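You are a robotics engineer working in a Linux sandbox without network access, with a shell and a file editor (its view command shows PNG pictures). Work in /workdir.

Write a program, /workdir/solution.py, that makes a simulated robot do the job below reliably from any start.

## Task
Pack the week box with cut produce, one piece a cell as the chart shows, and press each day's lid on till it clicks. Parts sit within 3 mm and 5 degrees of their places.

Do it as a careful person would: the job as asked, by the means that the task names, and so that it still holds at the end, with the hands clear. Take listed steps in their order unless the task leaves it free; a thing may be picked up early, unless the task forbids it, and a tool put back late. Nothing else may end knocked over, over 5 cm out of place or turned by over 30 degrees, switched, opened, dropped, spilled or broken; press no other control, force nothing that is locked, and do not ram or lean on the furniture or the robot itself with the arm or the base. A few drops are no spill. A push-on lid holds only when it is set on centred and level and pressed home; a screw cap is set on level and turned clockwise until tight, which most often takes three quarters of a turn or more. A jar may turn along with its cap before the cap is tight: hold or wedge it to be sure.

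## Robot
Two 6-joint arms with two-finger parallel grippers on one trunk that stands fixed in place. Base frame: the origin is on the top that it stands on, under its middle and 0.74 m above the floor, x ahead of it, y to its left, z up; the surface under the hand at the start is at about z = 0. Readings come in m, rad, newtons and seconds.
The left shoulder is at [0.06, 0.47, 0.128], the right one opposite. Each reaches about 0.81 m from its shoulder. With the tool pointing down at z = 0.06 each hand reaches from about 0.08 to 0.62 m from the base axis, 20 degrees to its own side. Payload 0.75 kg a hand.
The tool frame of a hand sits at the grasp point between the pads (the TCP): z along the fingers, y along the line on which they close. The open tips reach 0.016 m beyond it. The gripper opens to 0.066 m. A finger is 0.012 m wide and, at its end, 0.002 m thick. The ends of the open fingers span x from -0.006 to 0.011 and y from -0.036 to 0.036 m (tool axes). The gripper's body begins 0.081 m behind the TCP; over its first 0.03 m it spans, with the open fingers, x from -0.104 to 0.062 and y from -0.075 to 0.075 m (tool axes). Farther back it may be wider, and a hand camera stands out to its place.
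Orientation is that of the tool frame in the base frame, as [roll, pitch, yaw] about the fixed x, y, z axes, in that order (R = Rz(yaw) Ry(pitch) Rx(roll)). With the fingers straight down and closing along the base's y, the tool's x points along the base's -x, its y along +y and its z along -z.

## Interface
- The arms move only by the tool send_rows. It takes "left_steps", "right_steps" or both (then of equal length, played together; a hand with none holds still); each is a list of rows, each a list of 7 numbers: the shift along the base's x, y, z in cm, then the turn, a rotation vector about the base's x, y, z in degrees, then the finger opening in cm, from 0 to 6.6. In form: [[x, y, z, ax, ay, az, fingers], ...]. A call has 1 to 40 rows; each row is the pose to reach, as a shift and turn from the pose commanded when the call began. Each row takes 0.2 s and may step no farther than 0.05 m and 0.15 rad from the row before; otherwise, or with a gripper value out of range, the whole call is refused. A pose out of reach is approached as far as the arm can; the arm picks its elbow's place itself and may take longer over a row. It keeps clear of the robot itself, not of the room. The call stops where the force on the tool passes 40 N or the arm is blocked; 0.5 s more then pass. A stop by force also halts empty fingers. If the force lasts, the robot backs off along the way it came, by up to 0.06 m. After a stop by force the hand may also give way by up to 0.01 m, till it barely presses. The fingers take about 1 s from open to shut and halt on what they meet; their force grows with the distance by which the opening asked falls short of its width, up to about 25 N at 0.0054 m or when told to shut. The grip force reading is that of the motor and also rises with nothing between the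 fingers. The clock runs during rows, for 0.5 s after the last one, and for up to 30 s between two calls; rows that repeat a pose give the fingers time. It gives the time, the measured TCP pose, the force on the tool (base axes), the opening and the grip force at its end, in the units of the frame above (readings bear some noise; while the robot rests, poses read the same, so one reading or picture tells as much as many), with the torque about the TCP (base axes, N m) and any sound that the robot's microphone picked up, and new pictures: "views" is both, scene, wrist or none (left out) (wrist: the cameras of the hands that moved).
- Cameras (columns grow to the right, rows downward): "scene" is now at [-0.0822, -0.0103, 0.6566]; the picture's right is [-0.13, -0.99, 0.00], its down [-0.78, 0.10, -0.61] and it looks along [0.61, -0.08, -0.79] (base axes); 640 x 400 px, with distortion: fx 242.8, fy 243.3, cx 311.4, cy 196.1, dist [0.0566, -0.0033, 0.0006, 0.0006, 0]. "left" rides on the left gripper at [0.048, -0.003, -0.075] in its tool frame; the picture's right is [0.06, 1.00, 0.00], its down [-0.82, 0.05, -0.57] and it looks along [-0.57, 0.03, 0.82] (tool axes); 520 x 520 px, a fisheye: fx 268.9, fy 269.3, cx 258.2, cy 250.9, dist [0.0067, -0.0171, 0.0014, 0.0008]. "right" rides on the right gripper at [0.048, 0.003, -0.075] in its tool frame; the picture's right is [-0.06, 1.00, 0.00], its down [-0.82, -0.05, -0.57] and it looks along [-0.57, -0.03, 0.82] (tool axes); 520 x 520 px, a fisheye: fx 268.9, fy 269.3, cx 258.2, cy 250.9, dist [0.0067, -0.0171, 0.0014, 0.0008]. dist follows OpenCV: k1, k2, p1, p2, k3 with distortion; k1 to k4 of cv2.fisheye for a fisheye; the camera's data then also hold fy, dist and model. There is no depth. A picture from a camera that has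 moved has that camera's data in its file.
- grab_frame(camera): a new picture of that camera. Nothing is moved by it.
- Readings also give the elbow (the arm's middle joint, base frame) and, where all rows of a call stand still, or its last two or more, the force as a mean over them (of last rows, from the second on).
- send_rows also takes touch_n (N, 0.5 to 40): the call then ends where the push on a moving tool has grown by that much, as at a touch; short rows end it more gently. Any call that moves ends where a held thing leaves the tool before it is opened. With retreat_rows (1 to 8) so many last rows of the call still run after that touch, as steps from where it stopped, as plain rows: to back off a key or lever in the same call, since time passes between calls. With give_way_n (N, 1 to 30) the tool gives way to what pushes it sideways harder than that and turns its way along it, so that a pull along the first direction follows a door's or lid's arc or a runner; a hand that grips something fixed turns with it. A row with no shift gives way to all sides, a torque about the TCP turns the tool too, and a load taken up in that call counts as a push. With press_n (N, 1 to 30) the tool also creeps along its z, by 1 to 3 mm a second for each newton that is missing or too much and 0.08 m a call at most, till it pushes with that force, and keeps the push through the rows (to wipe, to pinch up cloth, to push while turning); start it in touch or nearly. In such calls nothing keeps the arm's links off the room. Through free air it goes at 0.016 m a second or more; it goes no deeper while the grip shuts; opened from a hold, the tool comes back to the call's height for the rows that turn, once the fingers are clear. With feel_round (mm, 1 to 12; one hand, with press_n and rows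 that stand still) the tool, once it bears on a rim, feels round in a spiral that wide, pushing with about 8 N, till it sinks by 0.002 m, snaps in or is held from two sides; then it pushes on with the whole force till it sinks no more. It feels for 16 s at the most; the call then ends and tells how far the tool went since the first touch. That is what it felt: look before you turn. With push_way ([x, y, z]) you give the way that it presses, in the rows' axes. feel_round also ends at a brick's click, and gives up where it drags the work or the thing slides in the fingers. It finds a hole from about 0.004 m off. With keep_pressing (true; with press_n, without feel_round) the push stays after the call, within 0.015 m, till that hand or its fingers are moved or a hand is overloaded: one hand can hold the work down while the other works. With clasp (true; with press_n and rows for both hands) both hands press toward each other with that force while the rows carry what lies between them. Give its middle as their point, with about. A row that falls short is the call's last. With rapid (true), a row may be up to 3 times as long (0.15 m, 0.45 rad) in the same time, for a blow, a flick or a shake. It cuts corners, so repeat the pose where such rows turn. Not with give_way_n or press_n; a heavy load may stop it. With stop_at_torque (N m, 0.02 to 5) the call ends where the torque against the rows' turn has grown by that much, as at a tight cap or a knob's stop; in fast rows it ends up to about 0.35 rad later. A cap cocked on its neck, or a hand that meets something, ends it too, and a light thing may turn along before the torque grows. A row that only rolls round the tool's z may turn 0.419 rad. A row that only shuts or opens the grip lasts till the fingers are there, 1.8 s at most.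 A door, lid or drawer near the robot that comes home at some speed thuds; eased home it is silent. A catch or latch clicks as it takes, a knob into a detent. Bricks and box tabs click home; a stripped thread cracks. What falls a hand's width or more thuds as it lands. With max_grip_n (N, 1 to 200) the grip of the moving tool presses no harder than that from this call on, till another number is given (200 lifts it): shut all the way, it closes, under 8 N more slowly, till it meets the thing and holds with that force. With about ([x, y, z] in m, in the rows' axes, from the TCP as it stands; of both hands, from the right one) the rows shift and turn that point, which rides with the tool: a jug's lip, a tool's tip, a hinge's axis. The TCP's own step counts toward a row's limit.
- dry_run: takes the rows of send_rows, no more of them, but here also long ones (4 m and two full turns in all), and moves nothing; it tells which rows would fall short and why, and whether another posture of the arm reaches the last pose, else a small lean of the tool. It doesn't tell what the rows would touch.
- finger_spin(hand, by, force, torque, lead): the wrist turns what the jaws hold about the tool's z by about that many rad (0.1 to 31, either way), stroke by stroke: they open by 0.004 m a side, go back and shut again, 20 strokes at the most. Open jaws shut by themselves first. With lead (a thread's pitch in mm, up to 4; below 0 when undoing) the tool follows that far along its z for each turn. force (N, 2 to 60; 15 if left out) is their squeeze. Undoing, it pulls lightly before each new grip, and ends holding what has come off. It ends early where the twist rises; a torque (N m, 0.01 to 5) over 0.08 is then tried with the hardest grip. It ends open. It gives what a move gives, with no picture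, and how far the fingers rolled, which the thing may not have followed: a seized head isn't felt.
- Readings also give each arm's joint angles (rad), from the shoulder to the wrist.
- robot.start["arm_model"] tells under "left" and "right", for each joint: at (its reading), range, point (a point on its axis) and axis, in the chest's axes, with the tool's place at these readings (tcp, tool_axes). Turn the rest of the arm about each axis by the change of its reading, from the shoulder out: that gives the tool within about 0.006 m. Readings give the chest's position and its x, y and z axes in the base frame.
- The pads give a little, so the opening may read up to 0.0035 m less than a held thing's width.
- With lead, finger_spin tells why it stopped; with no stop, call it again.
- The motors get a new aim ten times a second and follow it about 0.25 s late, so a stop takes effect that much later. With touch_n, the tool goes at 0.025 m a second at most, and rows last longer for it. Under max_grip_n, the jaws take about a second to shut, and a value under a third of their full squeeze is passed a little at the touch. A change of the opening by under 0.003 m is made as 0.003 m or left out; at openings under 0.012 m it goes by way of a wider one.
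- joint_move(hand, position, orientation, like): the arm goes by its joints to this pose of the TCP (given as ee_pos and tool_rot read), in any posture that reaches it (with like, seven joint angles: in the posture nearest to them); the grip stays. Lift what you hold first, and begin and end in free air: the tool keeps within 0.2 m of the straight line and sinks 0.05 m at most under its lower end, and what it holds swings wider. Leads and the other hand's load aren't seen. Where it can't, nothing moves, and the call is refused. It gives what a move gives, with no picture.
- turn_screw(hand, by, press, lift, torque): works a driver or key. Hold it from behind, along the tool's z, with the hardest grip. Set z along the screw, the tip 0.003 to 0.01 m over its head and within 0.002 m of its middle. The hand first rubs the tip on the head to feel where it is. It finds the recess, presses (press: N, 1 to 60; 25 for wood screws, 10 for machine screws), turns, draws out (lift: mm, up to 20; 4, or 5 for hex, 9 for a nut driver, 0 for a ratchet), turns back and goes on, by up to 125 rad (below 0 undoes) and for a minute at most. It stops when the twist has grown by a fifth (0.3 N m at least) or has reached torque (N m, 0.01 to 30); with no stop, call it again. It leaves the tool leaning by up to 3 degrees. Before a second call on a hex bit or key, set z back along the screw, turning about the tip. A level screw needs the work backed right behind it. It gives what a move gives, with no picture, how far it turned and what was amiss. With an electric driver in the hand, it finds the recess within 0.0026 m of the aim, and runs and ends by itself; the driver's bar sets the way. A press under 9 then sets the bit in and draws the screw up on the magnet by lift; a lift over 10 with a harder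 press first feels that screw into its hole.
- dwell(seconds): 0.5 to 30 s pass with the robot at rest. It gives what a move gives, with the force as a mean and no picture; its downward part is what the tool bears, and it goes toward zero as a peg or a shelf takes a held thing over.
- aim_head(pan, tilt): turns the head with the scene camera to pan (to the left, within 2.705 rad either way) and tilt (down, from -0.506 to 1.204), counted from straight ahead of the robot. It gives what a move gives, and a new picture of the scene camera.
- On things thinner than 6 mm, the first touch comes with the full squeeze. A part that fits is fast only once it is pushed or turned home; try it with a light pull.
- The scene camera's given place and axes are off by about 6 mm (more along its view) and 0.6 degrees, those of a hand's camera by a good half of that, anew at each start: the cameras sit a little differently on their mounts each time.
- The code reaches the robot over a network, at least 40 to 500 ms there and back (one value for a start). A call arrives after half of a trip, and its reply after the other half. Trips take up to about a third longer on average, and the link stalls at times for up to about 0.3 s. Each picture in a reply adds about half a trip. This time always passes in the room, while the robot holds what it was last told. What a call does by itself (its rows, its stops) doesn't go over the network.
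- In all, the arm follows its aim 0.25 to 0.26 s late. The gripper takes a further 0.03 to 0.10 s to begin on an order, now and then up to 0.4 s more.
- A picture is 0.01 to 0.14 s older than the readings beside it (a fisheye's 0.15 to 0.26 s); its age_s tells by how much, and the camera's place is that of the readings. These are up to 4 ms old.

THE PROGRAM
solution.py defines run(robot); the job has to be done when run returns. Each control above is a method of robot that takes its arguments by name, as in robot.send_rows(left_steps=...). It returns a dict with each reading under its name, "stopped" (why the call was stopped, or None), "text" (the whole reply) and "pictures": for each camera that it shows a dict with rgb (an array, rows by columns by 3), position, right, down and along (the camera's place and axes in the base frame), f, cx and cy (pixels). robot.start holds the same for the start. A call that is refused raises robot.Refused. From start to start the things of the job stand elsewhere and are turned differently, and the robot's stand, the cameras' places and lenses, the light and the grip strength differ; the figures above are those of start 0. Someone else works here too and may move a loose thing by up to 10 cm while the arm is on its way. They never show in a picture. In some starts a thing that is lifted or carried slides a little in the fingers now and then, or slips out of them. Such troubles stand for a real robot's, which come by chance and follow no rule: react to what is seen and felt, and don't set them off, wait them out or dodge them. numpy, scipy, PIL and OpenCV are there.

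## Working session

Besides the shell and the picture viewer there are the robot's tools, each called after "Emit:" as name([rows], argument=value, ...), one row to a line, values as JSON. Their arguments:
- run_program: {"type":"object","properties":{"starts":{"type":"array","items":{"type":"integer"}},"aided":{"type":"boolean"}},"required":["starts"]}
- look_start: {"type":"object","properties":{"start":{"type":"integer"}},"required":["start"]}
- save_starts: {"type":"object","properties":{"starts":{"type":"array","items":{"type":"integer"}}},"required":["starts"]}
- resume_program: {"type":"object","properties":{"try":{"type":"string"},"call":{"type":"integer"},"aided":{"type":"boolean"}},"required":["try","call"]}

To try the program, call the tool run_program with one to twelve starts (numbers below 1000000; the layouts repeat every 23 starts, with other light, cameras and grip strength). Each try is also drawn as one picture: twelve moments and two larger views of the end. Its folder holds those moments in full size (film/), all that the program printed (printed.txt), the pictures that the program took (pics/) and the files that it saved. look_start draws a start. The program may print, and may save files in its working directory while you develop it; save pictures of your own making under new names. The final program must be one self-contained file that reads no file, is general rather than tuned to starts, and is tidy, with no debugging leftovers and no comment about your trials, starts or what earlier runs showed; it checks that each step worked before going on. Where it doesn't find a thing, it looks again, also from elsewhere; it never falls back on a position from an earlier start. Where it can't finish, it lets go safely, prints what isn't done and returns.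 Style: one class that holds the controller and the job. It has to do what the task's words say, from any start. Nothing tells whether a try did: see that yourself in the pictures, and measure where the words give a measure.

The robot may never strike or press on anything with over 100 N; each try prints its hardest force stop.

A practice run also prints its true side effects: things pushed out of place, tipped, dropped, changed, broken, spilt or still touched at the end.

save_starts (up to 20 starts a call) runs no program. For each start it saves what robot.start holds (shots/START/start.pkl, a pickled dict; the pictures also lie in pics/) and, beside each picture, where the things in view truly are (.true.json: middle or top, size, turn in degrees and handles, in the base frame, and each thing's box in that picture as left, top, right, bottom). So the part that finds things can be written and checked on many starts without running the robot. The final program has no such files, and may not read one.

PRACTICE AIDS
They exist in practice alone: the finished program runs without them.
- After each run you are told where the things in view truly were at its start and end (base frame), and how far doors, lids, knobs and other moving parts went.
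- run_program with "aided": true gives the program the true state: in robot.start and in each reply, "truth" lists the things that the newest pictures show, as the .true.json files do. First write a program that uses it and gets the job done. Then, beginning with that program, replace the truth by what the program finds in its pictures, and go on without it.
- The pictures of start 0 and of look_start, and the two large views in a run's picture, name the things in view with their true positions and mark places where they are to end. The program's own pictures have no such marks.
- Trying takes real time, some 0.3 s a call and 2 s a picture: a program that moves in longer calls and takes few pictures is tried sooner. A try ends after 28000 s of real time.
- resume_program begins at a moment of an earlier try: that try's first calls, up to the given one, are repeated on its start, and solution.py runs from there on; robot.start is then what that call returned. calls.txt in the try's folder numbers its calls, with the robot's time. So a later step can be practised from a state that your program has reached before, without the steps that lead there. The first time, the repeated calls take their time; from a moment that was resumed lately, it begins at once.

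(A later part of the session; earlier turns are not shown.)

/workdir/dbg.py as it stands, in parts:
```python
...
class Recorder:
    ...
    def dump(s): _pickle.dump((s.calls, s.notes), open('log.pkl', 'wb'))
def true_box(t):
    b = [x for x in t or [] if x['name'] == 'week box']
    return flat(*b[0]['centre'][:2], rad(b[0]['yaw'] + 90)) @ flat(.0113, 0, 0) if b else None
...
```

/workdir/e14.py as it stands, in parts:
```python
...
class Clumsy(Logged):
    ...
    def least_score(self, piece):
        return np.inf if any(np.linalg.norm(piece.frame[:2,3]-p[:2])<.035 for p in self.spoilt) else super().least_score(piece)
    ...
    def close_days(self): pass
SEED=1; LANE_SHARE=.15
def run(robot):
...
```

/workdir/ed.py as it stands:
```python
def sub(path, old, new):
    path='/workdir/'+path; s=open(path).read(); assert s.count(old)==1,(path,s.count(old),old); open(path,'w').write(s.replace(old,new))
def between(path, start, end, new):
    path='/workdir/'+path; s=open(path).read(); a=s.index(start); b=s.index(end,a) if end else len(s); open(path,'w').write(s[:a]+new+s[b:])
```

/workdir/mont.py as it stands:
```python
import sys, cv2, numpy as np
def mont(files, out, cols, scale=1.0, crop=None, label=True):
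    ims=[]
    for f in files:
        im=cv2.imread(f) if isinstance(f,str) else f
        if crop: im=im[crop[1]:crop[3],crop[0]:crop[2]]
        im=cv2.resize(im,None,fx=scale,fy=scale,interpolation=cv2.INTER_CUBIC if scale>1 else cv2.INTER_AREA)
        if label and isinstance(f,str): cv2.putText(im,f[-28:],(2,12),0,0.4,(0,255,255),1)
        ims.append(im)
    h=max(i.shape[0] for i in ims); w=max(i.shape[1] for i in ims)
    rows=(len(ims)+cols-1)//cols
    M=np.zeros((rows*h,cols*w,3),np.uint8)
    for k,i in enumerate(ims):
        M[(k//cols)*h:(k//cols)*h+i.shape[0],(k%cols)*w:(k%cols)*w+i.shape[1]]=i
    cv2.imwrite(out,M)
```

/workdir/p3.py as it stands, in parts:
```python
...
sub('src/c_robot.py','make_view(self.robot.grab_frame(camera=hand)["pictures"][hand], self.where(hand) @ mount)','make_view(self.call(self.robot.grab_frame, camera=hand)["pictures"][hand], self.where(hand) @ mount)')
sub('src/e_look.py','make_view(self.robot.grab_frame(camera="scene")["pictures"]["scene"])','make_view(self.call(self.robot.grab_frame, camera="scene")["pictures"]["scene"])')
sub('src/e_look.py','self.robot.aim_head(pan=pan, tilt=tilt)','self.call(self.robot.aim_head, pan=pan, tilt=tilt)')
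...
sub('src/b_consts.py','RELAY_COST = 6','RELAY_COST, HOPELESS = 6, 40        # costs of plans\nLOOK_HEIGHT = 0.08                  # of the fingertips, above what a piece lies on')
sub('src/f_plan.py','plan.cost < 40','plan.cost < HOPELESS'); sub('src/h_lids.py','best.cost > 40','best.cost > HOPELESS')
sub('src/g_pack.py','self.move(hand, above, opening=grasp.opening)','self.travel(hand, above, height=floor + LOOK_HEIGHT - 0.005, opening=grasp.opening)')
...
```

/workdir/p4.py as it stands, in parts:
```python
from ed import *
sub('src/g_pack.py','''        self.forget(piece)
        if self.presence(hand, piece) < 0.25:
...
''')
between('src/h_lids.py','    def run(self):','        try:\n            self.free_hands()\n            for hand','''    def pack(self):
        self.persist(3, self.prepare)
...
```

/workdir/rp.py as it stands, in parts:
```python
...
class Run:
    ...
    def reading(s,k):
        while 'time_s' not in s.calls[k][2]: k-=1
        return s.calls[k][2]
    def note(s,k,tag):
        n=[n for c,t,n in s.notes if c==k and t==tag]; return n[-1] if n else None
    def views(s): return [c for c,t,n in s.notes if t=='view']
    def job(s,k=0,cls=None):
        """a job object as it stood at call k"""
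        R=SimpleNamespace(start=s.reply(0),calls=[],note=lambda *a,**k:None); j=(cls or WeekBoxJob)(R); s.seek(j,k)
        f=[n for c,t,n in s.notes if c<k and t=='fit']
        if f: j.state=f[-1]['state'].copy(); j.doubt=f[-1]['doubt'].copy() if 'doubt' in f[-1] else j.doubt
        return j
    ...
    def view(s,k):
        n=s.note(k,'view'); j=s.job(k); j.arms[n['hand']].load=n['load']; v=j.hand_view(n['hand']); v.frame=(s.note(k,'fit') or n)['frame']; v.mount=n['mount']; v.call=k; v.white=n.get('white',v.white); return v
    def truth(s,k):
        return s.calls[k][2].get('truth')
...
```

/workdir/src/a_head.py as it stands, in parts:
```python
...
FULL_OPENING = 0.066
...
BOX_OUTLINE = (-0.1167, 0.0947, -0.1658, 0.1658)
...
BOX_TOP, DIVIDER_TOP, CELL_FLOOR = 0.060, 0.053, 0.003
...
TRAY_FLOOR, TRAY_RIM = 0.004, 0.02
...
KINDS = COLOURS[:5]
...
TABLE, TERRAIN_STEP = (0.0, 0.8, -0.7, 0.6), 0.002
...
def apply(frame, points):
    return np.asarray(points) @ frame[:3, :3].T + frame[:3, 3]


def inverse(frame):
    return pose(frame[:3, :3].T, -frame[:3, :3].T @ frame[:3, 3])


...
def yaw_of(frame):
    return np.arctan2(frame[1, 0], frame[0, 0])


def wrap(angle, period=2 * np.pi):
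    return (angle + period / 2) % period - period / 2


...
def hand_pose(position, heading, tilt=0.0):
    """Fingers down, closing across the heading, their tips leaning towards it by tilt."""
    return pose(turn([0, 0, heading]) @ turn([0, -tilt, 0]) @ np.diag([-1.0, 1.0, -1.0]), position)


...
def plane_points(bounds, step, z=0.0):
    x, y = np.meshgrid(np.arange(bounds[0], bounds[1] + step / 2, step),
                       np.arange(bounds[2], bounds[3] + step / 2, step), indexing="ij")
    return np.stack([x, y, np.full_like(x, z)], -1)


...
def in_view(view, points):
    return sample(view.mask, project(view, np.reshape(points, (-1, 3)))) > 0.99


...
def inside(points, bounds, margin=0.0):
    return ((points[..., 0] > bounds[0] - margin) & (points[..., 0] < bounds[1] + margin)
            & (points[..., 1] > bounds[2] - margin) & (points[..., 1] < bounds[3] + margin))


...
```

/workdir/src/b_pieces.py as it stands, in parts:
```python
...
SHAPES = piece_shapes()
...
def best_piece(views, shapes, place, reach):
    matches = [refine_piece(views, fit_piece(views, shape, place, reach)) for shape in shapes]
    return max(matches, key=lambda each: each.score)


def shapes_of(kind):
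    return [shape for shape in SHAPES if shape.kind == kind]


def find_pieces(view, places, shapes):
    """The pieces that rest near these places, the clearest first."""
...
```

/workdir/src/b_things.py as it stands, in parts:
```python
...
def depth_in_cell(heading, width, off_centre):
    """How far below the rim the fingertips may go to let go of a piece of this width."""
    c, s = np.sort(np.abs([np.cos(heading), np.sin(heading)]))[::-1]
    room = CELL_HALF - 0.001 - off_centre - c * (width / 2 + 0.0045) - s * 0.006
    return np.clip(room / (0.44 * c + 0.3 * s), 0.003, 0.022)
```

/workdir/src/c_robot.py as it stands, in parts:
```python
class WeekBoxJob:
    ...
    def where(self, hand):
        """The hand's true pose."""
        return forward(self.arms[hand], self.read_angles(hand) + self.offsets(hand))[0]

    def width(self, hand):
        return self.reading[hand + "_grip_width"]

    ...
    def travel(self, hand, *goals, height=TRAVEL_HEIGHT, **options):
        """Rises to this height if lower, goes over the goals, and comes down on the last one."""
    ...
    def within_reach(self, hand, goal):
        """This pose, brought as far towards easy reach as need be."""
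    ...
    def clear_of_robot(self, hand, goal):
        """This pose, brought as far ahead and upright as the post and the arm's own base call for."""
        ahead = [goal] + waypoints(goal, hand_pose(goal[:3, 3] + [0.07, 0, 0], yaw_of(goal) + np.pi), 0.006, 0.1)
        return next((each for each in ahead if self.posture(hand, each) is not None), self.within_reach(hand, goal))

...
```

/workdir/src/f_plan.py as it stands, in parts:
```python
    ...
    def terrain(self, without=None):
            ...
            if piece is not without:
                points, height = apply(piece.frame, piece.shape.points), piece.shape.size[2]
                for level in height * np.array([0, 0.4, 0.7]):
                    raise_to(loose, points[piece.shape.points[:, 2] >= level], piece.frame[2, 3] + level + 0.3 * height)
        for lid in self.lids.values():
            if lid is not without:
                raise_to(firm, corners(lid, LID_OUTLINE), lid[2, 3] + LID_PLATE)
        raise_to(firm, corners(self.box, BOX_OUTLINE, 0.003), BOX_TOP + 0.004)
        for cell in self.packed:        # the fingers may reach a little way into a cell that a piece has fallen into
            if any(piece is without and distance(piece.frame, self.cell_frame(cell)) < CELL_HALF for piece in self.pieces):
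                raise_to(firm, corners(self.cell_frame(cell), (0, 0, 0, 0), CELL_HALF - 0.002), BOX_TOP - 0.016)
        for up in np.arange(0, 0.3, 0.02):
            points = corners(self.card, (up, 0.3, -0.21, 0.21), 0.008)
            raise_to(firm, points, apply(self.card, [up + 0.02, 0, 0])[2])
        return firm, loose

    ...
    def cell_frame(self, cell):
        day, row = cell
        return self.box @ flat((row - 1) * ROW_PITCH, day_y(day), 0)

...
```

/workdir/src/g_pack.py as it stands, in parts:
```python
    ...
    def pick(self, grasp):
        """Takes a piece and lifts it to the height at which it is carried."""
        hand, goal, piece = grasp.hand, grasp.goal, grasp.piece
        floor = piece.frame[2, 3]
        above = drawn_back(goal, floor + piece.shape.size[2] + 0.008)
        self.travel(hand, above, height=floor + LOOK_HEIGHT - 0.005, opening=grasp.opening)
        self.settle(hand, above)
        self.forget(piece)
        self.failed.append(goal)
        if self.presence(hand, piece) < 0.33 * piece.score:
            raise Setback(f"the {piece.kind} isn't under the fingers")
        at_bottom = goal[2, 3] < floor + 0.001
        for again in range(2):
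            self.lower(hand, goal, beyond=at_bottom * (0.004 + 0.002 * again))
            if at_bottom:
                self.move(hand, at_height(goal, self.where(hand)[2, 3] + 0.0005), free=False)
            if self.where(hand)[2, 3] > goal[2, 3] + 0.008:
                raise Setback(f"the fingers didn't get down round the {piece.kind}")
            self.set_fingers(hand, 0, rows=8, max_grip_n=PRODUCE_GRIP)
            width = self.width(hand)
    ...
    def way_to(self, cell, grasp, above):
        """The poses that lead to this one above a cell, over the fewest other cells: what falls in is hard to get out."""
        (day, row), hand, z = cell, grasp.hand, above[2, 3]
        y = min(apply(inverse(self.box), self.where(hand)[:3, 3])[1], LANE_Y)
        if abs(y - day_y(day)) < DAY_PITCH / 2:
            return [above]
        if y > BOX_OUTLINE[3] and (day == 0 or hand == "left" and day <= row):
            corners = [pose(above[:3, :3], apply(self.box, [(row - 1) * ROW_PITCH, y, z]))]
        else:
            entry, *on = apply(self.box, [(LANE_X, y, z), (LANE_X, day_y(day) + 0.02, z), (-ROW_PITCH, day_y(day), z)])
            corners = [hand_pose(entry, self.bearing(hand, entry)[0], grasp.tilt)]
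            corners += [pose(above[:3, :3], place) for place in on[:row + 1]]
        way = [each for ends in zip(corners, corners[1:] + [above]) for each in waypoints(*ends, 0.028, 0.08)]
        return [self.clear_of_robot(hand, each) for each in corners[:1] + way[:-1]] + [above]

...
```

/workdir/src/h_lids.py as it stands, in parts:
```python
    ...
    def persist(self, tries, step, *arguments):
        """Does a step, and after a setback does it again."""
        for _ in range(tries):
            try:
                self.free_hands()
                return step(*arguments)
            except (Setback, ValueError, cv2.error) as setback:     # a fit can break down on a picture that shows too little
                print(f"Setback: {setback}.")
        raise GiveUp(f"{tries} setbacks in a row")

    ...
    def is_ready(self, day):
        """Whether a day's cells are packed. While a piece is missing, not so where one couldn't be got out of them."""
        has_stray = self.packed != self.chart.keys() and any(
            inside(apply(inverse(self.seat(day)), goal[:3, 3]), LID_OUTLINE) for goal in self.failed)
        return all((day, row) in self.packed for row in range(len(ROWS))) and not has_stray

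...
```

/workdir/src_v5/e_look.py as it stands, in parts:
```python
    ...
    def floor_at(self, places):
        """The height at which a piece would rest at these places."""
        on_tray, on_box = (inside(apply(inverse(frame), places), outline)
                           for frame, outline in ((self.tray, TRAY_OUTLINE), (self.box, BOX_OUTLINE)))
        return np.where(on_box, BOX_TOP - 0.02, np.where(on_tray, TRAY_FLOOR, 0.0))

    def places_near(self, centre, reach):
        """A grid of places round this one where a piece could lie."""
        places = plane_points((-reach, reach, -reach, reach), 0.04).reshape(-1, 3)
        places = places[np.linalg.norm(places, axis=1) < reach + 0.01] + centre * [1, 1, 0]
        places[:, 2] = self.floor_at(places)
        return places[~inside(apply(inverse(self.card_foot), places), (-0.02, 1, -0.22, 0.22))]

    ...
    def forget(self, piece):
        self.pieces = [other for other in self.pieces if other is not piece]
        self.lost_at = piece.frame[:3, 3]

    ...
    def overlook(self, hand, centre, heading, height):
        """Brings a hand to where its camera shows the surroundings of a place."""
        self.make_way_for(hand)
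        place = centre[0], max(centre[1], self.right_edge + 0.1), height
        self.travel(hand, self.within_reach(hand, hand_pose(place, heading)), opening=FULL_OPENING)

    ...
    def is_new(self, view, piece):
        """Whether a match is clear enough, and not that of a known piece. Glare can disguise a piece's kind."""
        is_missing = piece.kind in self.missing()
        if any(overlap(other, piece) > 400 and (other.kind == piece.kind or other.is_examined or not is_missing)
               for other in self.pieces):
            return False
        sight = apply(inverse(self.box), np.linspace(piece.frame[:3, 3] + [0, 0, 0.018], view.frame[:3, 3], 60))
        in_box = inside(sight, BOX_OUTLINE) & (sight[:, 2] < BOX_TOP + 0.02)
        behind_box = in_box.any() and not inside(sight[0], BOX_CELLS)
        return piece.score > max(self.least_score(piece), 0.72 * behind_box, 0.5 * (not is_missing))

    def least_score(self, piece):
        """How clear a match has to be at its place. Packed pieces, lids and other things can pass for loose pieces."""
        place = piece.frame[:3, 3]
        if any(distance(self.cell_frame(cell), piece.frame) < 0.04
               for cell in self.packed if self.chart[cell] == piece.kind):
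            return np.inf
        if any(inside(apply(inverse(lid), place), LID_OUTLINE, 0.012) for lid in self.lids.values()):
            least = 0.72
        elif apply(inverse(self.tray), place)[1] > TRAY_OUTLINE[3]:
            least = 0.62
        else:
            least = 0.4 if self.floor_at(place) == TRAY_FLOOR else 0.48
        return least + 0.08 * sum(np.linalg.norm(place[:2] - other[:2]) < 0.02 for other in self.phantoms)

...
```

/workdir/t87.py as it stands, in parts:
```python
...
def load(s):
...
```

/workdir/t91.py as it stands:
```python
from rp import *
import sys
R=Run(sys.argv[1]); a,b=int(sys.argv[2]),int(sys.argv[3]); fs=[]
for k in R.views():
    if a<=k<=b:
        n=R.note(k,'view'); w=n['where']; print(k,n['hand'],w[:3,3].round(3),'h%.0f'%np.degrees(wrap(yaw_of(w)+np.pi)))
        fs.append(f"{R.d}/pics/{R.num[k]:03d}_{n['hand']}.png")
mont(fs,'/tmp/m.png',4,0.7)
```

View /tmp/m.png

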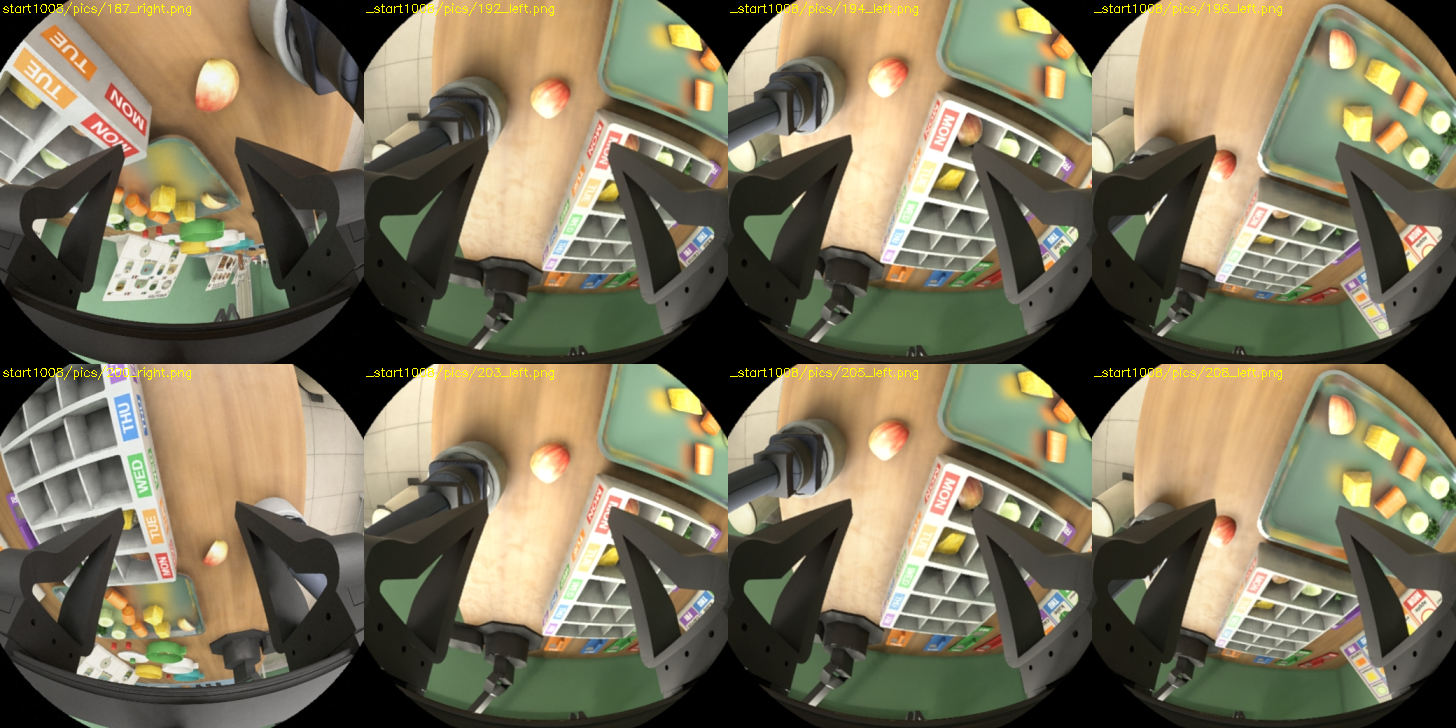

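```bash
cd /workdir && cat > t92.py <<'E'
from rp import *
R=Run('038_start1008')
for k in (157,159,164):
    v=R.view(k); t=[x for x in R.truth(k) if x['name'].startswith('apple')]
    t=min(t,key=lambda x:np.hypot(x['centre'][0]-.12,x['centre'][1])); print(k,t)
    c=np.array(t['centre'])*[1,1,0]
    for s in shapes_of('apple'):
        p=best_piece([v],[s],c,.02); print('  ',round(p.score,2),p.frame[:3,3],np.degrees(yaw_of(p.frame)))
    for ang in range(-180,180,15):
        import copy
        s=copy.copy(SHAPES[0]); P=SHAPES[0].points@Rotation.from_euler('x',ang,degrees=True).as_matrix().T
        s.points=P-np.r_[(P.min(0)+P.max(0))[:2]/2,P[:,2].min()]; s.size=np.ptp(s.points,axis=0)
        print('%d:%.2f'%(ang,best_piece([v],[s],c,.02).score),end=' ')
    print()
E
python3 t92.py
```

```text
157 {'name': 'apple wedge', 'centre': [0.1, 0.035, 0.013], 'size': [0.053, 0.041, 0.028], 'yaw': -123.0, 'tilt': 59, 'foot_top_z': [-0.012, 0.038]}
   0.41 [0.1005 0.0337 0.    ] 55.0
   0.29 [0.1029 0.0361 0.    ] 80.0
   0.35 [0.1028 0.0341 0.    ] 70.0
-180:0.37 -165:0.40 -150:0.36 -135:0.38 -120:0.36 -105:0.36 -90:0.35 -75:0.35 -60:0.35 -45:0.34 -30:0.34 -15:0.39 0:0.41 15:0.38 30:0.36 45:0.37 60:0.41 75:0.38 90:0.38 105:0.35 120:0.35 135:0.34 150:0.33 165:0.35 
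159 {'name': 'apple wedge', 'centre': [0.1, 0.035, 0.013], 'size': [0.053, 0.041, 0.028], 'yaw': -123.0, 'tilt': 59, 'foot_top_z': [-0.012, 0.038]}
   0.36 [0.1014 0.0337 0.    ] 59.99999999999999
   0.25 [0.1071 0.0342 0.    ] 40.0
   0.28 [0.1038 0.0364 0.    ] 70.0
-180:0.38 -165:0.34 -150:0.28 -135:0.31 -120:0.36 -105:0.34 -90:0.33 -75:0.34 -60:0.34 -45:0.33 -30:0.34 -15:0.34 0:0.36 15:0.33 30:0.32 45:0.33 60:0.37 75:0.34 90:0.34 105:0.33 120:0.33 135:0.32 150:0.31 165:0.32 
164 {'name': 'apple wedge', 'centre': [0.1, 0.035, 0.013], 'size': [0.053, 0.041, 0.028], 'yaw': -123.0, 'tilt': 59, 'foot_top_z': [-0.012, 0.038]}
   0.5 [0.0991 0.0313 0.    ] 59.99999999999999
   0.3 [0.1019 0.0201 0.    ] 75.0
   0.34 [0.0967 0.0247 0.    ] -125.00000000000004
-180:0.40 -165:0.38 -150:0.37 -135:0.39 -120:0.40 -105:0.41 -90:0.41 -75:0.40 -60:0.44 -45:0.45 -30:0.46 -15:0.49 0:0.50 15:0.48 30:0.43 45:0.45 60:0.52 75:0.51 90:0.48 105:0.45 120:0.44 135:0.42 150:0.41 165:0.42 
```

```bash
cd /workdir && nproc && cat > t93.py <<'E'
from rp import *
import sys
from multiprocessing import Pool
def work(d):
    R=Run(d); out=[]; ks=[k for k in R.views() if R.note(k,'view')['load'] is None and R.note(k,'view')['width']>.06]
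    st=[(c,n) for c,t,n in R.notes if t=='state' and n['tray'] is not None and n['card'] is not None]
    rng=np.random.default_rng(0)
    ks=[k for k in ks if R.note(k,'view')['where'][0,3]<.22 and st and k>st[0][0]]
    for k in rng.permutation(ks)[:14]:
        v=R.view(k); j=R.job(k); s=[n for c,n in st if c<k][-1]; j.tray,j.card,j.lids=s['tray'],s['card'],s['lids']
        P=j.places_near(R.note(k,'view')['where'][:3,3],.12); P=P[P[:,2]==0]
        if not len(P): continue
        for p in find_pieces(v,P,SHAPES):
            c=p.frame[:3,3]; T=[t for kk in range(max(k-6,0),k+1) for t in (R.truth(kk) or []) if t['name'].split()[0] in KINDS]
            t=min(T,key=lambda t:np.hypot(*(np.array(t['centre'][:2])-c[:2]))) if T else None
            dist=np.hypot(*(np.array(t['centre'][:2])-c[:2])) if t else 1
            sight=apply(inverse(j.box),np.linspace(c+[0,0,.018],v.frame[:3,3],60)); behind=(inside(sight,BOX_OUTLINE)&(sight[:,2]<BOX_TOP+.02)).any()
            out.append((d,int(k),p.kind,[i for i,x in enumerate(SHAPES) if x is p.shape][0],p.score,c,apply(inverse(j.box),c),apply(inverse(j.tray),c),dist,t and t['name'].split()[0],behind,j.floor_at(c)))
    return out
ds=sorted(glob.glob('runs/03[578]*'))
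with Pool(2) as p: res=sum(p.map(work,ds,1),[])
pickle.dump(res,open('/tmp/fp.pkl','wb'))
E
time python3 t93.py 2>&1 | tail -5; cat > t94.py <<'E'
import pickle,numpy as np
res=pickle.load(open('/tmp/fp.pkl','rb')); print(len(res))
for r in sorted(res,key=lambda r:-r[4]):
    d,k,kind,no,s,c,b,t,dist,tk,behind,fl=r
    if behind or fl>0 or b[0]>-0.1: continue
    ok=dist<.02
    if ok and s>.55 and tk==kind: continue
    print(d[5:],k,kind,no,'%.2f'%s,c[:2].round(3),'box',b[:2].round(3),'tray',t[:2].round(2),'TRUE '+tk if ok else '%.0f'%(dist*1000))
E
python3 t94.py | head -90
```

```text
2
502
038_start9 525 pineapple 8 0.71 [ 0.203 -0.204] box [-0.137  0.057] tray [-0.13 -0.29] TRUE apple
038_start2 634 pineapple 8 0.60 [ 0.06  -0.186] box [-0.198 -0.008] tray [-0.29 -0.35] 48
038_start9 561 pineapple 11 0.60 [ 0.199 -0.196] box [-0.142  0.065] tray [-0.14 -0.29] TRUE apple
035_start147 412 carrot 3 0.60 [ 0.22  -0.549] box [-0.135 -0.289] tray [-0.1  -0.64] 173
038_start2 634 pineapple 8 0.59 [ 0.094 -0.141] box [-0.162  0.035] tray [-0.25 -0.3 ] 22
038_start9 622 carrot 3 0.59 [ 0.219 -0.473] box [-0.134 -0.213] tray [-0.11 -0.56] 95
038_start9 559 pineapple 8 0.59 [ 0.201 -0.209] box [-0.139  0.052] tray [-0.14 -0.3 ] TRUE apple
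038_start2 725 pineapple 8 0.58 [ 0.067 -0.227] box [-0.194 -0.049] tray [-0.3  -0.39] 57
037_start1006 2010 carrot 3 0.58 [ 0.189 -0.382] box [-0.176 -0.253] tray [-0.16 -0.54] 164
038_start2 634 pineapple 8 0.57 [ 0.017 -0.166] box [-0.241  0.015] tray [-0.33 -0.33] 37
037_start1003 1107 carrot 3 0.57 [ 0.21  -0.406] box [-0.134 -0.241] tray [-0.18 -0.58] 173
035_start147 412 apple 0 0.56 [ 0.217 -0.505] box [-0.136 -0.244] tray [-0.11 -0.6 ] 135
035_start147 414 apple 0 0.56 [ 0.225 -0.509] box [-0.128 -0.248] tray [-0.1 -0.6] 134
035_start147 412 carrot 3 0.55 [ 0.186 -0.558] box [-0.17  -0.296] tray [-0.14 -0.65] 197
038_start2 865 kale 7 0.55 [ 0.082 -0.055] box [-0.168  0.122] tray [-0.27 -0.22] TRUE kale
038_start1003 523 pineapple 8 0.55 [ 0.112 -0.064] box [-0.176  0.111] tray [-0.26 -0.23] TRUE pineapple
038_start1003 515 cucumber 5 0.54 [ 0.112 -0.064] box [-0.177  0.111] tray [-0.26 -0.23] TRUE pineapple
035_start136 506 carrot 3 0.53 [ 0.199 -0.47 ] box [-0.123 -0.32 ] tray [-0.17 -0.63] 197
038_start2 913 apple 0 0.53 [ 0.048 -0.115] box [-0.205  0.064] tray [-0.3  -0.28] TRUE apple
038_start2 865 apple 0 0.53 [ 0.05  -0.115] box [-0.204  0.064] tray [-0.3  -0.28] TRUE apple
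035_start147 414 carrot 3 0.53 [ 0.186 -0.555] box [-0.169 -0.293] tray [-0.14 -0.65] 194
035_start149 488 apple 0 0.53 [ 0.201 -0.492] box [-0.117 -0.331] tray [-0.1  -0.67] 209
038_start2 484 kale 7 0.53 [ 0.088 -0.06 ] box [-0.162  0.115] tray [-0.26 -0.22] TRUE kale
038_start2 861 apple 0 0.53 [ 0.051 -0.236] box [-0.211 -0.057] tray [-0.3 -0.4] 70
037_start1003 1033 cucumber 5 0.53 [ 0.135 -0.057] box [-0.161  0.115] tray [-0.24 -0.23] TRUE cucumber
037_start1003 453 cucumber 5 0.52 [ 0.135 -0.057] box [-0.161  0.111] tray [-0.24 -0.23] TRUE cucumber
038_start2 887 apple 0 0.52 [ 0.07  -0.104] box [-0.184  0.074] tray [-0.28 -0.27] TRUE apple
035_start136 508 carrot 3 0.52 [ 0.196 -0.485] box [-0.126 -0.335] tray [-0.18 -0.65] 213
038_start2 865 apple 0 0.51 [ 0.003 -0.229] box [-0.258 -0.047] tray [-0.35 -0.39] 72
038_start2 913 apple 0 0.51 [ 0.003 -0.229] box [-0.258 -0.047] tray [-0.35 -0.39] 72
038_start1008 587 apple 0 0.51 [0.128 0.079] box [-0.161  0.212] tray [-0.2 -0.1] TRUE apple
038_start2 725 apple 0 0.51 [-0.002 -0.209] box [-0.262 -0.026] tray [-0.37 -0.37] 59
037_start1003 1081 cucumber 5 0.50 [ 0.134 -0.057] box [-0.162  0.114] tray [-0.24 -0.23] TRUE cucumber
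038_start1008 585 apple 0 0.50 [0.128 0.079] box [-0.161  0.212] tray [-0.2 -0.1] TRUE apple
035_start147 416 carrot 3 0.50 [ 0.186 -0.555] box [-0.169 -0.292] tray [-0.14 -0.65] 194
037_start1003 1091 cucumber 5 0.50 [ 0.135 -0.056] box [-0.161  0.115] tray [-0.24 -0.23] TRUE cucumber
037_start1006 527 cucumber 6 0.50 [ 0.178 -0.072] box [-0.176  0.072] tray [-0.17 -0.24] TRUE cucumber
038_start1003 817 carrot 3 0.50 [ 0.146 -0.151] box [-0.156  0.023] tray [-0.23 -0.33] TRUE carrot
038_start2 839 apple 0 0.50 [ 0.069 -0.104] box [-0.184  0.074] tray [-0.28 -0.27] TRUE apple
038_start1003 316 cucumber 6 0.50 [ 0.095 -0.046] box [-0.19  0.13] tray [-0.28 -0.22] TRUE cucumber
038_start2 671 pineapple 12 0.50 [ 0.055 -0.111] box [-0.199  0.067] tray [-0.29 -0.28] TRUE apple
038_start1003 811 cucumber 5 0.49 [ 0.113 -0.06 ] box [-0.174  0.12 ] tray [-0.26 -0.23] TRUE pineapple
038_start1008 590 carrot 3 0.49 [0.092 0.039] box [-0.194  0.169] tray [-0.24 -0.14] TRUE apple
038_start1003 475 cucumber 5 0.49 [ 0.112 -0.061] box [-0.176  0.114] tray [-0.26 -0.23] TRUE pineapple
038_start2 671 apple 0 0.49 [ 0.023 -0.23 ] box [-0.238 -0.049] tray [-0.32 -0.4 ] 64
038_start1003 495 cucumber 5 0.49 [ 0.113 -0.061] box [-0.174  0.114] tray [-0.26 -0.23] TRUE pineapple
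038_start1008 590 apple 0 0.48 [0.129 0.079] box [-0.16   0.212] tray [-0.2 -0.1] TRUE apple
035_start149 488 apple 0 0.48 [ 0.195 -0.391] box [-0.121 -0.231] tray [-0.11 -0.57] 118
038_start2 515 pineapple 8 0.48 [ 0.101 -0.073] box [-0.15   0.102] tray [-0.25 -0.24] TRUE carrot
035_start149 490 carrot 3 0.48 [ 0.211 -0.447] box [-0.107 -0.287] tray [-0.09 -0.62] 163
038_start2 865 apple 0 0.47 [-0.015 -0.029] box [-0.264  0.154] tray [-0.37 -0.19] 95
035_start149 38 apple 0 0.47 [0.174 0.024] box [-0.132  0.186] tray [-0.12 -0.15] 80
035_start136 506 carrot 3 0.47 [ 0.184 -0.535] box [-0.137 -0.385] tray [-0.19 -0.7 ] 264
038_start2 913 cucumber 5 0.46 [-0.009 -0.033] box [-0.257  0.15 ] tray [-0.36 -0.2 ] 88
037_start1006 110 apple 0 0.46 [ 0.209 -0.028] box [-0.138  0.124] tray [-0.14 -0.19] 46
037_start1008 983 apple 0 0.46 [ 0.108 -0.095] box [-0.155 -0.021] tray [-0.19 -0.29] 76
038_start2 671 apple 2 0.46 [ 0.121 -0.264] box [-0.143 -0.089] tray [-0.22 -0.43] 73
035_start149 490 carrot 3 0.46 [ 0.174 -0.386] box [-0.142 -0.226] tray [-0.13 -0.56] 126
038_start2 865 apple 0 0.45 [-0.023 -0.073] box [-0.274  0.111] tray [-0.38 -0.24] 79
035_start147 416 apple 0 0.45 [ 0.185 -0.599] box [-0.173 -0.336] tray [-0.14 -0.69] 232
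035_start147 414 apple 0 0.45 [ 0.182 -0.607] box [-0.176 -0.344] tray [-0.14 -0.7 ] 241
038_start2 634 cucumber 6 0.45 [ 0.105 -0.202] box [-0.155 -0.027] tray [-0.24 -0.37] 40
038_start1008 159 cucumber 5 0.45 [0.104 0.032] box [-0.181  0.164] tray [-0.22 -0.15] TRUE apple
038_start2 839 apple 0 0.45 [ 0.002 -0.079] box [-0.25   0.103] tray [-0.35 -0.24] 53
035_start149 488 carrot 3 0.45 [ 0.174 -0.435] box [-0.143 -0.274] tray [-0.13 -0.61] 166
038_start2 839 apple 0 0.45 [-0.001 -0.211] box [-0.261 -0.029] tray [-0.35 -0.38] 61
035_start136 508 apple 2 0.45 [ 0.178 -0.586] box [-0.141 -0.436] tray [-0.2  -0.75] 314
038_start1003 787 carrot 3 0.44 [ 0.146 -0.149] box [-0.155  0.024] tray [-0.23 -0.32] TRUE carrot
035_start149 490 apple 0 0.44 [ 0.2   -0.491] box [-0.119 -0.33 ] tray [-0.11 -0.67] 208
038_start2 671 cucumber 6 0.44 [ 0.042 -0.084] box [-0.21   0.096] tray [-0.31 -0.25] TRUE cucumber
035_start147 412 apple 0 0.44 [ 0.175 -0.626] box [-0.183 -0.364] tray [-0.15 -0.72] 261
038_start2 887 apple 0 0.44 [ 0.002 -0.079] box [-0.249  0.103] tray [-0.35 -0.24] 53
038_start2 913 apple 0 0.44 [-0.025 -0.072] box [-0.276  0.112] tray [-0.38 -0.24] 81
035_start136 506 carrot 3 0.43 [ 0.213 -0.422] box [-0.11  -0.271] tray [-0.16 -0.58] 147
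035_start147 416 apple 0 0.43 [ 0.22  -0.495] box [-0.133 -0.234] tray [-0.11 -0.59] 125
038_start1008 169 carrot 4 0.43 [0.103 0.027] box [-0.182  0.158] tray [-0.22 -0.16] TRUE apple
035_start149 488 carrot 3 0.43 [ 0.213 -0.449] box [-0.105 -0.289] tray [-0.09 -0.63] 164
037_start1003 717 cucumber 5 0.43 [ 0.135 -0.054] box [-0.161  0.114] tray [-0.24 -0.23] TRUE cucumber
038_start2 861 cucumber 6 0.42 [ 0.059 -0.081] box [-0.193  0.097] tray [-0.3  -0.24] TRUE cucumber
038_start2 839 kale 7 0.42 [ 0.081 -0.057] box [-0.17  0.12] tray [-0.27 -0.22] TRUE kale
038_start2 671 apple 2 0.42 [ 0.071 -0.248] box [-0.192 -0.07 ] tray [-0.28 -0.41] 70
037_start1003 750 cucumber 5 0.42 [ 0.135 -0.058] box [-0.161  0.114] tray [-0.24 -0.23] TRUE cucumber
038_start1008 585 apple 0 0.42 [0.088 0.039] box [-0.197  0.169] tray [-0.24 -0.14] TRUE apple
038_start2 887 apple 0 0.42 [-0.002 -0.211] box [-0.262 -0.029] tray [-0.35 -0.38] 61
037_start1003 459 cucumber 5 0.41 [ 0.135 -0.058] box [-0.161  0.111] tray [-0.24 -0.23] TRUE cucumber
038_start2 725 carrot 3 0.41 [ 0.111 -0.241] box [-0.152 -0.065] tray [-0.25 -0.4 ] 51
037_start1004 263 apple 0 0.41 [ 0.131 -0.093] box [-0.139  0.065] tray [-0.23 -0.29] 39
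038_start1004 401 apple 0 0.40 [ 0.132 -0.129] box [-0.141  0.029] tray [-0.22 -0.33] 38
038_start2 671 apple 0 0.40 [-0.002 -0.078] box [-0.253  0.104] tray [-0.35 -0.24] 57
real	3m31.903s
user	6m45.659s
sys	0m7.997s
```

```bash
cd /workdir && cat > t95.py <<'E'
from rp import *
R=Run('038_start2')
for k in range(618,625):
    r=R.reading(k); j=R.job(k); w=j.where('right'); b=true_box(R.truth(k)); c=j.cell_frame((3,2))
    t=[x for x in R.truth(k) or [] if x['name'].startswith('apple') and np.hypot(x['centre'][0]-w[0,3],x['centre'][1]-w[1,3])<.05]
    print(k,apply(inverse(c),w[:3,3]),'h%.0f'%np.degrees(wrap(yaw_of(w)+np.pi-yaw_of(c))),r['right_grip_width'],[(x['centre'],x['yaw'],x['tilt']) for x in t],[x['centre'] for x in R.truth(k) or [] if x['name']=='week box'])
E
python3 t95.py; python3 t91.py 038_start2 612 626
```

```text
618 [0.0004 0.001  0.0866] h0 0.0477 [([0.323, -0.224, 0.088], 94.0, 167)] [[0.248, -0.164, 0.03]]
619 [0.0003 0.001  0.0778] h-0 0.0477 [([0.323, -0.224, 0.08], 94.0, 167)] [[0.248, -0.164, 0.03]]
620 [ 0.0004 -0.0003  0.057 ] h-0 0.0477 [([0.323, -0.225, 0.059], 93.0, 167)] [[0.248, -0.164, 0.03]]
621 [ 0.0006 -0.0001  0.0574] h-0 0.049 [([0.323, -0.225, 0.059], 94.0, 167)] [[0.248, -0.163, 0.03]]
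622 [-0.0051  0.0001  0.0941] h1 0.0506 [([0.318, -0.225, 0.094], 94.0, 166)] [[0.248, -0.166, 0.053]]
623 [-0.0045  0.0005  0.0951] h1 0.0509 [([0.318, -0.225, 0.095], 95.0, 166)] [[0.249, -0.165, 0.053]]
624 [-0.0045  0.0005  0.0951] h1 0.0509 [([0.318, -0.225, 0.095], 95.0, 166)] [[0.249, -0.165, 0.053]]
612 right [ 0.091 -0.092  0.036] h35
618 right [ 0.323 -0.226  0.087] h4
624 right [ 0.318 -0.227  0.095] h5
626 right [ 0.345 -0.205  0.11 ] h41
```

View /tmp/m.png

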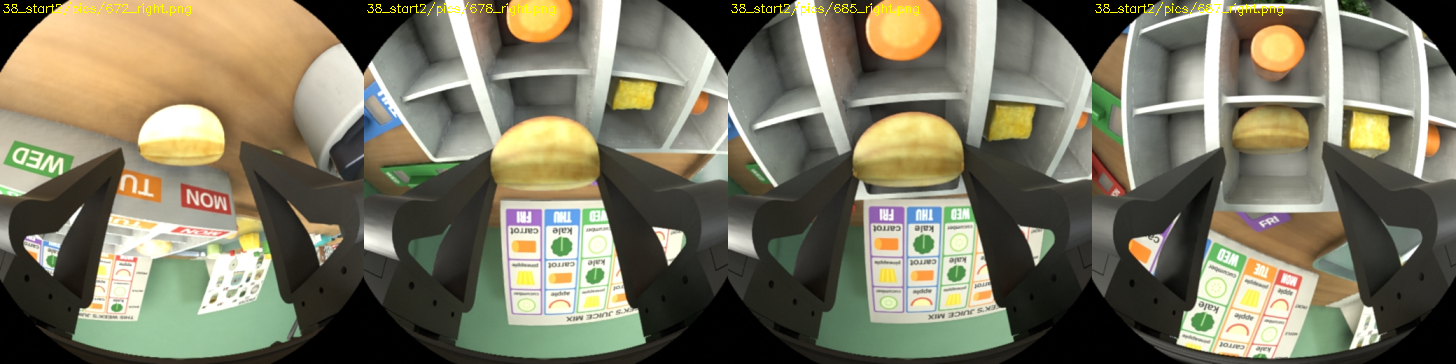

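```bash
cd /workdir && cat > p5.py <<'E'
from ed import *
# no in-cell variant
between('src/f_plan.py','        for cell in self.packed:        # the fingers may','        for up in np.arange(0, 0.3, 0.02):','')
# wide pieces are let go of above the rim
sub('src/b_things.py','''    """How far below the rim the fingertips may go to let go of a piece of this width."""''',
 '''    """How far below the rim the fingertips may go to let go of a piece of this width. With no room they stay above."""''')
sub('src/b_things.py','0.003, 0.022)','-0.004, 0.022)')
# looking near the post
sub('src/e_look.py','self.travel(hand, self.within_reach(hand, hand_pose(place, heading)), opening=FULL_OPENING)','self.travel(hand, self.clear_of_robot(hand, hand_pose(place, heading)), opening=FULL_OPENING)')
sub('src/e_look.py','''        self.forget(piece)
        floor, missing = self.floor_at(place), self.missing()
''','''        self.forget(piece)
        shown = [in_view(view, place + plane_points((-0.02, 0.02, -0.02, 0.02), 0.01, 0.02)).mean() for view in views]
        views = [view for view, share in zip(views, shown) if share >= 0.85 * max(shown)]
        floor, missing = self.floor_at(place), self.missing()
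''')
sub('src/e_look.py','''        return places[~inside(apply(inverse(self.card_foot), places), (-0.02, 1, -0.22, 0.22))]''',
'''        under_chart = inside(apply(inverse(self.card_foot), places), (-0.02, 1, -0.22, 0.22))
        return places[inside(places, TABLE, -0.03) & ~under_chart]''')
sub('src/e_look.py','''            least = 0.4 if self.floor_at(place) == TRAY_FLOOR else 0.48''','''            least = 0.48 if self.floor_at(place) > TRAY_FLOOR else 0.4''')
sub('src/e_look.py','''        return piece.score > max(self.least_score(piece), 0.72 * behind_box, 0.5 * (not is_missing))''',
'''        is_spare = not is_missing and piece.frame[2, 3] > 0
        return piece.score > max(self.least_score(piece), 0.72 * behind_box, 0.5 * is_spare)''')
sub('src/h_lids.py','''            except (Setback, ValueError, cv2.error) as setback:     # a fit can break down on a picture that shows too little''',
'''            except (Setback, ValueError, cv2.error) as setback:     # a fit can break down on a poor picture''')
sub('src/h_lids.py','''        """Whether a day's cells are packed. While a piece is missing, not so where one couldn't be got out of them."""''',
'''        """Whether a day's cells hold their pieces, and no stray one that couldn't be got out."""''')
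sub('src/g_pack.py','''        """The poses that lead to this one above a cell, over the fewest other cells: what falls in is hard to get out."""''',
'''        """The poses that lead to this one above a cell: round the box's front, over as few open cells as can be."""''')
E
python3 p5.py && awk 'length>120{print FILENAME": "FNR}' src/*.py; sed -i 's/SEED=1; LANE_SHARE=.15/SEED=2; LANE_SHARE=1.1/' e14.py && python3 build.py e14.py && python3 lane.py
```

```text
layout 2
   right 2 [(0, 0, [26], 'bad', 1, 'other', 0), (0, 12, [26], 'bad', 1, 'other', 0), (0, 24, [26], 'bad', 1, 'other', 0), (1, 0, [26], 'bad', 1, 'other', 0), (1, 12, [26], 'bad', 1, 'other', 0), (1, 24, [26], 'bad', 1, 'other', 0), (2, 0, [26], 'bad', 1, 'other', 0), (2, 12, [26], 'bad', 1, 'other', 0), (2, 24, [26], 'bad', 1, 'other', 0)]
   right 4 [(1, 12, [30], 'bad', 2, 'other', 0), (1, 24, [40], 'bad', 2, 'other', 0), (2, 12, [30], 'bad', 2, 'other', 0), (2, 24, [40], 'bad', 2, 'other', 0)]
layout 9
layout 19
layout 22
layout 14
layout 1
layout 6
```

Emit:
run_program(starts=[2,19,1003,1008], aided=true)

```text
start 2: the program ran to its end; ended at 1668 s after 663 calls; force stops 0; side effects: none; picture: runs/039_start2/film.png
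truly, at the start (base frame, m): week box middle [0.248, -0.162, 0.03], turned -86.0 degrees; kale floret middle [0.486, 0.228, 0.023], turned -86.0 degrees; cucumber round middle [0.421, 0.23, 0.024], turned -70.0 degrees; apple wedge middle [0.229, 0.235, 0.018], turned -69.0 degrees; carrot stub middle [0.357, 0.229, 0.019], turned -91.0 degrees; apple wedge middle [0.227, 0.161, 0.018], turned -109.0 degrees; pineapple cube middle [0.295, 0.23, 0.025], turned -91.0 degrees; pineapple cube middle [0.293, 0.159, 0.025], turned -67.0 degrees; kale floret middle [0.485, 0.157, 0.023], turned -92.0 degrees; cucumber round middle [0.421, 0.158, 0.024], turned -105.0 degrees; apple wedge middle [0.228, 0.09, 0.018], turned -110.0 degrees; carrot stub middle [0.355, 0.159, 0.019], turned -112.0 degrees; kale floret middle [0.482, 0.083, 0.023], turned -109.0 degrees; cucumber round middle [0.417, 0.086, 0.024], turned -71.0 degrees; pineapple cube middle [0.289, 0.091, 0.025], turned -106.0 degrees; carrot stub middle [0.355, 0.089, 0.019], turned -71.0 degrees
truly, at the end (base frame, m): week box middle [0.248, -0.162, 0.03], turned -86.0 degrees; kale floret middle [0.204, -0.224, 0.023], turned -74.0 degrees; cucumber round middle [0.329, -0.289, 0.024], turned -116.0 degrees; apple wedge middle [0.317, -0.22, 0.016], turned 97.0 degrees; carrot stub middle [0.208, -0.299, 0.019], turned 4.0 degrees; apple wedge middle [0.25, -0.099, 0.017], turned -44.0 degrees; pineapple cube middle [0.267, -0.294, 0.025], turned 92.0 degrees; pineapple cube middle [0.32, -0.161, 0.025], turned -87.0 degrees; kale floret middle [0.255, -0.17, 0.021], turned -15.0 degrees; cucumber round middle [0.197, -0.165, 0.024], turned -101.0 degrees; apple wedge middle [0.193, -0.027, 0.018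], turned -53.0 degrees; carrot stub middle [0.264, -0.226, 0.019], turned 3.0 degrees; kale floret middle [0.312, -0.027, 0.023], turned -50.0 degrees; cucumber round middle [0.252, -0.032, 0.024], turned -65.0 degrees; pineapple cube middle [0.194, -0.098, 0.025], turned -88.0 degrees; carrot stub middle [0.315, -0.091, 0.019], turned -87.0 degrees
15 0 1667.6 664

start 19: the program ran to its end; ended at 2606 s after 862 calls; force stops 0; side effects: none; picture: runs/039_start19/film.png
truly, at the start (base frame, m): week box middle [0.26, -0.145, 0.03], turned -95.0 degrees; kale floret middle [0.459, 0.245, 0.023], turned -86.0 degrees; cucumber round middle [0.393, 0.246, 0.024], turned -70.0 degrees; apple wedge middle [0.201, 0.249, 0.018], turned -69.0 degrees; carrot stub middle [0.33, 0.245, 0.019], turned -90.0 degrees; apple wedge middle [0.2, 0.176, 0.018], turned -109.0 degrees; pineapple cube middle [0.267, 0.245, 0.025], turned -90.0 degrees; pineapple cube middle [0.265, 0.174, 0.025], turned -67.0 degrees; kale floret middle [0.458, 0.173, 0.023], turned -92.0 degrees; cucumber round middle [0.394, 0.174, 0.024], turned -104.0 degrees; apple wedge middle [0.202, 0.104, 0.018], turned -110.0 degrees; carrot stub middle [0.328, 0.174, 0.019], turned -112.0 degrees; kale floret middle [0.456, 0.099, 0.023], turned -109.0 degrees; cucumber round middle [0.391, 0.101, 0.024], turned -71.0 degrees; pineapple cube middle [0.262, 0.105, 0.025], turned -106.0 degrees; carrot stub middle [0.328, 0.104, 0.019], turned -71.0 degrees
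truly, at the end (base frame, m): week box middle [0.195, -0.15, 0.03], turned -95.0 degrees; kale floret middle [0.129, -0.207, 0.019], turned 64.0 degrees; cucumber round middle [0.08, 0.0, 0.019], turned 94.0 degrees; apple wedge middle [0.263, -0.225, 0.016], turned 55.0 degrees; carrot stub middle [0.061, -0.097, 0.015], turned -70.0 degrees; apple wedge middle [0.011, -0.157, 0.012], turned -13.0 degrees; pineapple cube middle [0.068, -0.097, 0.045], turned -164.0 degrees; pineapple cube middle [0.267, -0.162, 0.02], turned 58.0 degrees; kale floret middle [0.211, -0.151, 0.023], turned -94.0 degrees; cucumber round middle [0.14, -0.143, 0.023], turned 94.0 degrees; apple wedge middle [0.151, -0.018, 0.017], turned -38.0 degrees; carrot stub middle [0.141, -0.14, 0.059], turned -87.0 degrees; kale floret middle [0.277, -0.036, 0.022], turned -48.0 degrees; cucumber round middle [0.219, -0.019, 0.024], turned -63.0 degrees; pineapple cube middle [0.069, -0.048, 0.017], turned -149.0 degrees; carrot stub middle [0.273, -0.094, 0.019], turned -95.0 degrees
Giving up: not found: cucumber.
14 0 2605.9 862

start 1003: the program ran to its end; ended at 1899 s after 709 calls; force stops 0; side effects: none; picture: runs/039_start1003/film.png
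truly, at the start (base frame, m): week box middle [0.292, -0.148, 0.03], turned -81.0 degrees; kale floret middle [0.484, 0.261, 0.023], turned -82.0 degrees; cucumber round middle [0.419, 0.258, 0.024], turned -66.0 degrees; apple wedge middle [0.227, 0.248, 0.018], turned -65.0 degrees; carrot stub middle [0.356, 0.252, 0.019], turned -87.0 degrees; apple wedge middle [0.231, 0.175, 0.018], turned -105.0 degrees; pineapple cube middle [0.293, 0.248, 0.025], turned -87.0 degrees; pineapple cube middle [0.296, 0.177, 0.025], turned -63.0 degrees; kale floret middle [0.488, 0.189, 0.023], turned -88.0 degrees; cucumber round middle [0.424, 0.186, 0.024], turned -100.0 degrees; apple wedge middle [0.237, 0.103, 0.018], turned -106.0 degrees; carrot stub middle [0.359, 0.182, 0.019], turned -108.0 degrees; kale floret middle [0.491, 0.116, 0.023], turned -105.0 degrees; cucumber round middle [0.426, 0.113, 0.024], turned -67.0 degrees; pineapple cube middle [0.298, 0.109, 0.025], turned -102.0 degrees; carrot stub middle [0.363, 0.112, 0.019], turned -67.0 degrees
truly, at the end (base frame, m): week box middle [0.292, -0.149, 0.03], turned -81.0 degrees; kale floret middle [0.253, -0.213, 0.019], turned -45.0 degrees; cucumber round middle [0.388, -0.27, 0.018], turned -174.0 degrees; apple wedge middle [0.372, -0.2, 0.017], turned -125.0 degrees; carrot stub middle [0.267, -0.286, 0.019], turned -172.0 degrees; apple wedge middle [0.297, -0.083, 0.018], turned 132.0 degrees; pineapple cube middle [0.14, -0.19, 0.021], turned 129.0 degrees; pineapple cube middle [0.105, -0.025, 0.021], turned 160.0 degrees; kale floret middle [0.297, -0.151, 0.023], turned -140.0 degrees; cucumber round middle [0.242, -0.157, 0.024], turned -113.0 degrees; apple wedge middle [0.221,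 -0.022, 0.018], turned -35.0 degrees; carrot stub middle [0.313, -0.211, 0.019], turned -172.0 degrees; kale floret middle [0.342, -0.009, 0.023], turned -91.0 degrees; cucumber round middle [0.28, -0.017, 0.024], turned -61.0 degrees; pineapple cube middle [0.193, -0.092, 0.081], turned 175.0 degrees; carrot stub middle [0.351, -0.074, 0.019], turned -81.0 degrees
15 0 1898.1 710

start 1008: the program ran to its end; ended at 1791 s after 655 calls; force stops 0; side effects: none; picture: runs/039_start1008/film.png
truly, at the start (base frame, m): week box middle [0.26, -0.145, 0.03], turned -95.0 degrees; kale floret middle [0.459, 0.245, 0.023], turned -86.0 degrees; cucumber round middle [0.393, 0.246, 0.024], turned -70.0 degrees; apple wedge middle [0.201, 0.249, 0.018], turned -69.0 degrees; carrot stub middle [0.33, 0.245, 0.019], turned -90.0 degrees; apple wedge middle [0.2, 0.176, 0.018], turned -109.0 degrees; pineapple cube middle [0.267, 0.245, 0.025], turned -90.0 degrees; pineapple cube middle [0.265, 0.174, 0.025], turned -67.0 degrees; kale floret middle [0.458, 0.173, 0.023], turned -92.0 degrees; cucumber round middle [0.394, 0.174, 0.024], turned -104.0 degrees; apple wedge middle [0.202, 0.104, 0.018], turned -110.0 degrees; carrot stub middle [0.328, 0.174, 0.019], turned -112.0 degrees; kale floret middle [0.456, 0.099, 0.023], turned -109.0 degrees; cucumber round middle [0.391, 0.101, 0.024], turned -71.0 degrees; pineapple cube middle [0.262, 0.105, 0.025], turned -106.0 degrees; carrot stub middle [0.328, 0.104, 0.019], turned -71.0 degrees
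truly, at the end (base frame, m): week box middle [0.26, -0.145, 0.03], turned -95.0 degrees; kale floret middle [0.21, -0.203, 0.021], turned -119.0 degrees; cucumber round middle [0.317, -0.28, 0.024], turned -103.0 degrees; apple wedge middle [0.324, -0.212, 0.016], turned 49.0 degrees; carrot stub middle [0.199, -0.286, 0.019], turned -6.0 degrees; apple wedge middle [0.277, -0.078, 0.017], turned -143.0 degrees; pineapple cube middle [0.262, -0.275, 0.025], turned -95.0 degrees; pineapple cube middle [0.33, -0.15, 0.025], turned -96.0 degrees; kale floret middle [0.266, -0.144, 0.021], turned -118.0 degrees; cucumber round middle [0.208, -0.139, 0.024], turned -92.0 degrees; apple wedge middle [0.223, -0.006, 0.018], turned -54.0 degrees; carrot stub middle [0.268, -0.21, 0.019], turned -4.0 degrees; kale floret middle [0.344, -0.021, 0.023], turned -58.0 degrees; cucumber round middle [0.283, -0.017, 0.024], turned -63.0 degrees; pineapple cube middle [0.214, -0.076, 0.025], turned 83.0 degrees; carrot stub middle [0.336, -0.085, 0.019], turned -96.0 degrees
15 0 1790.1 656
```

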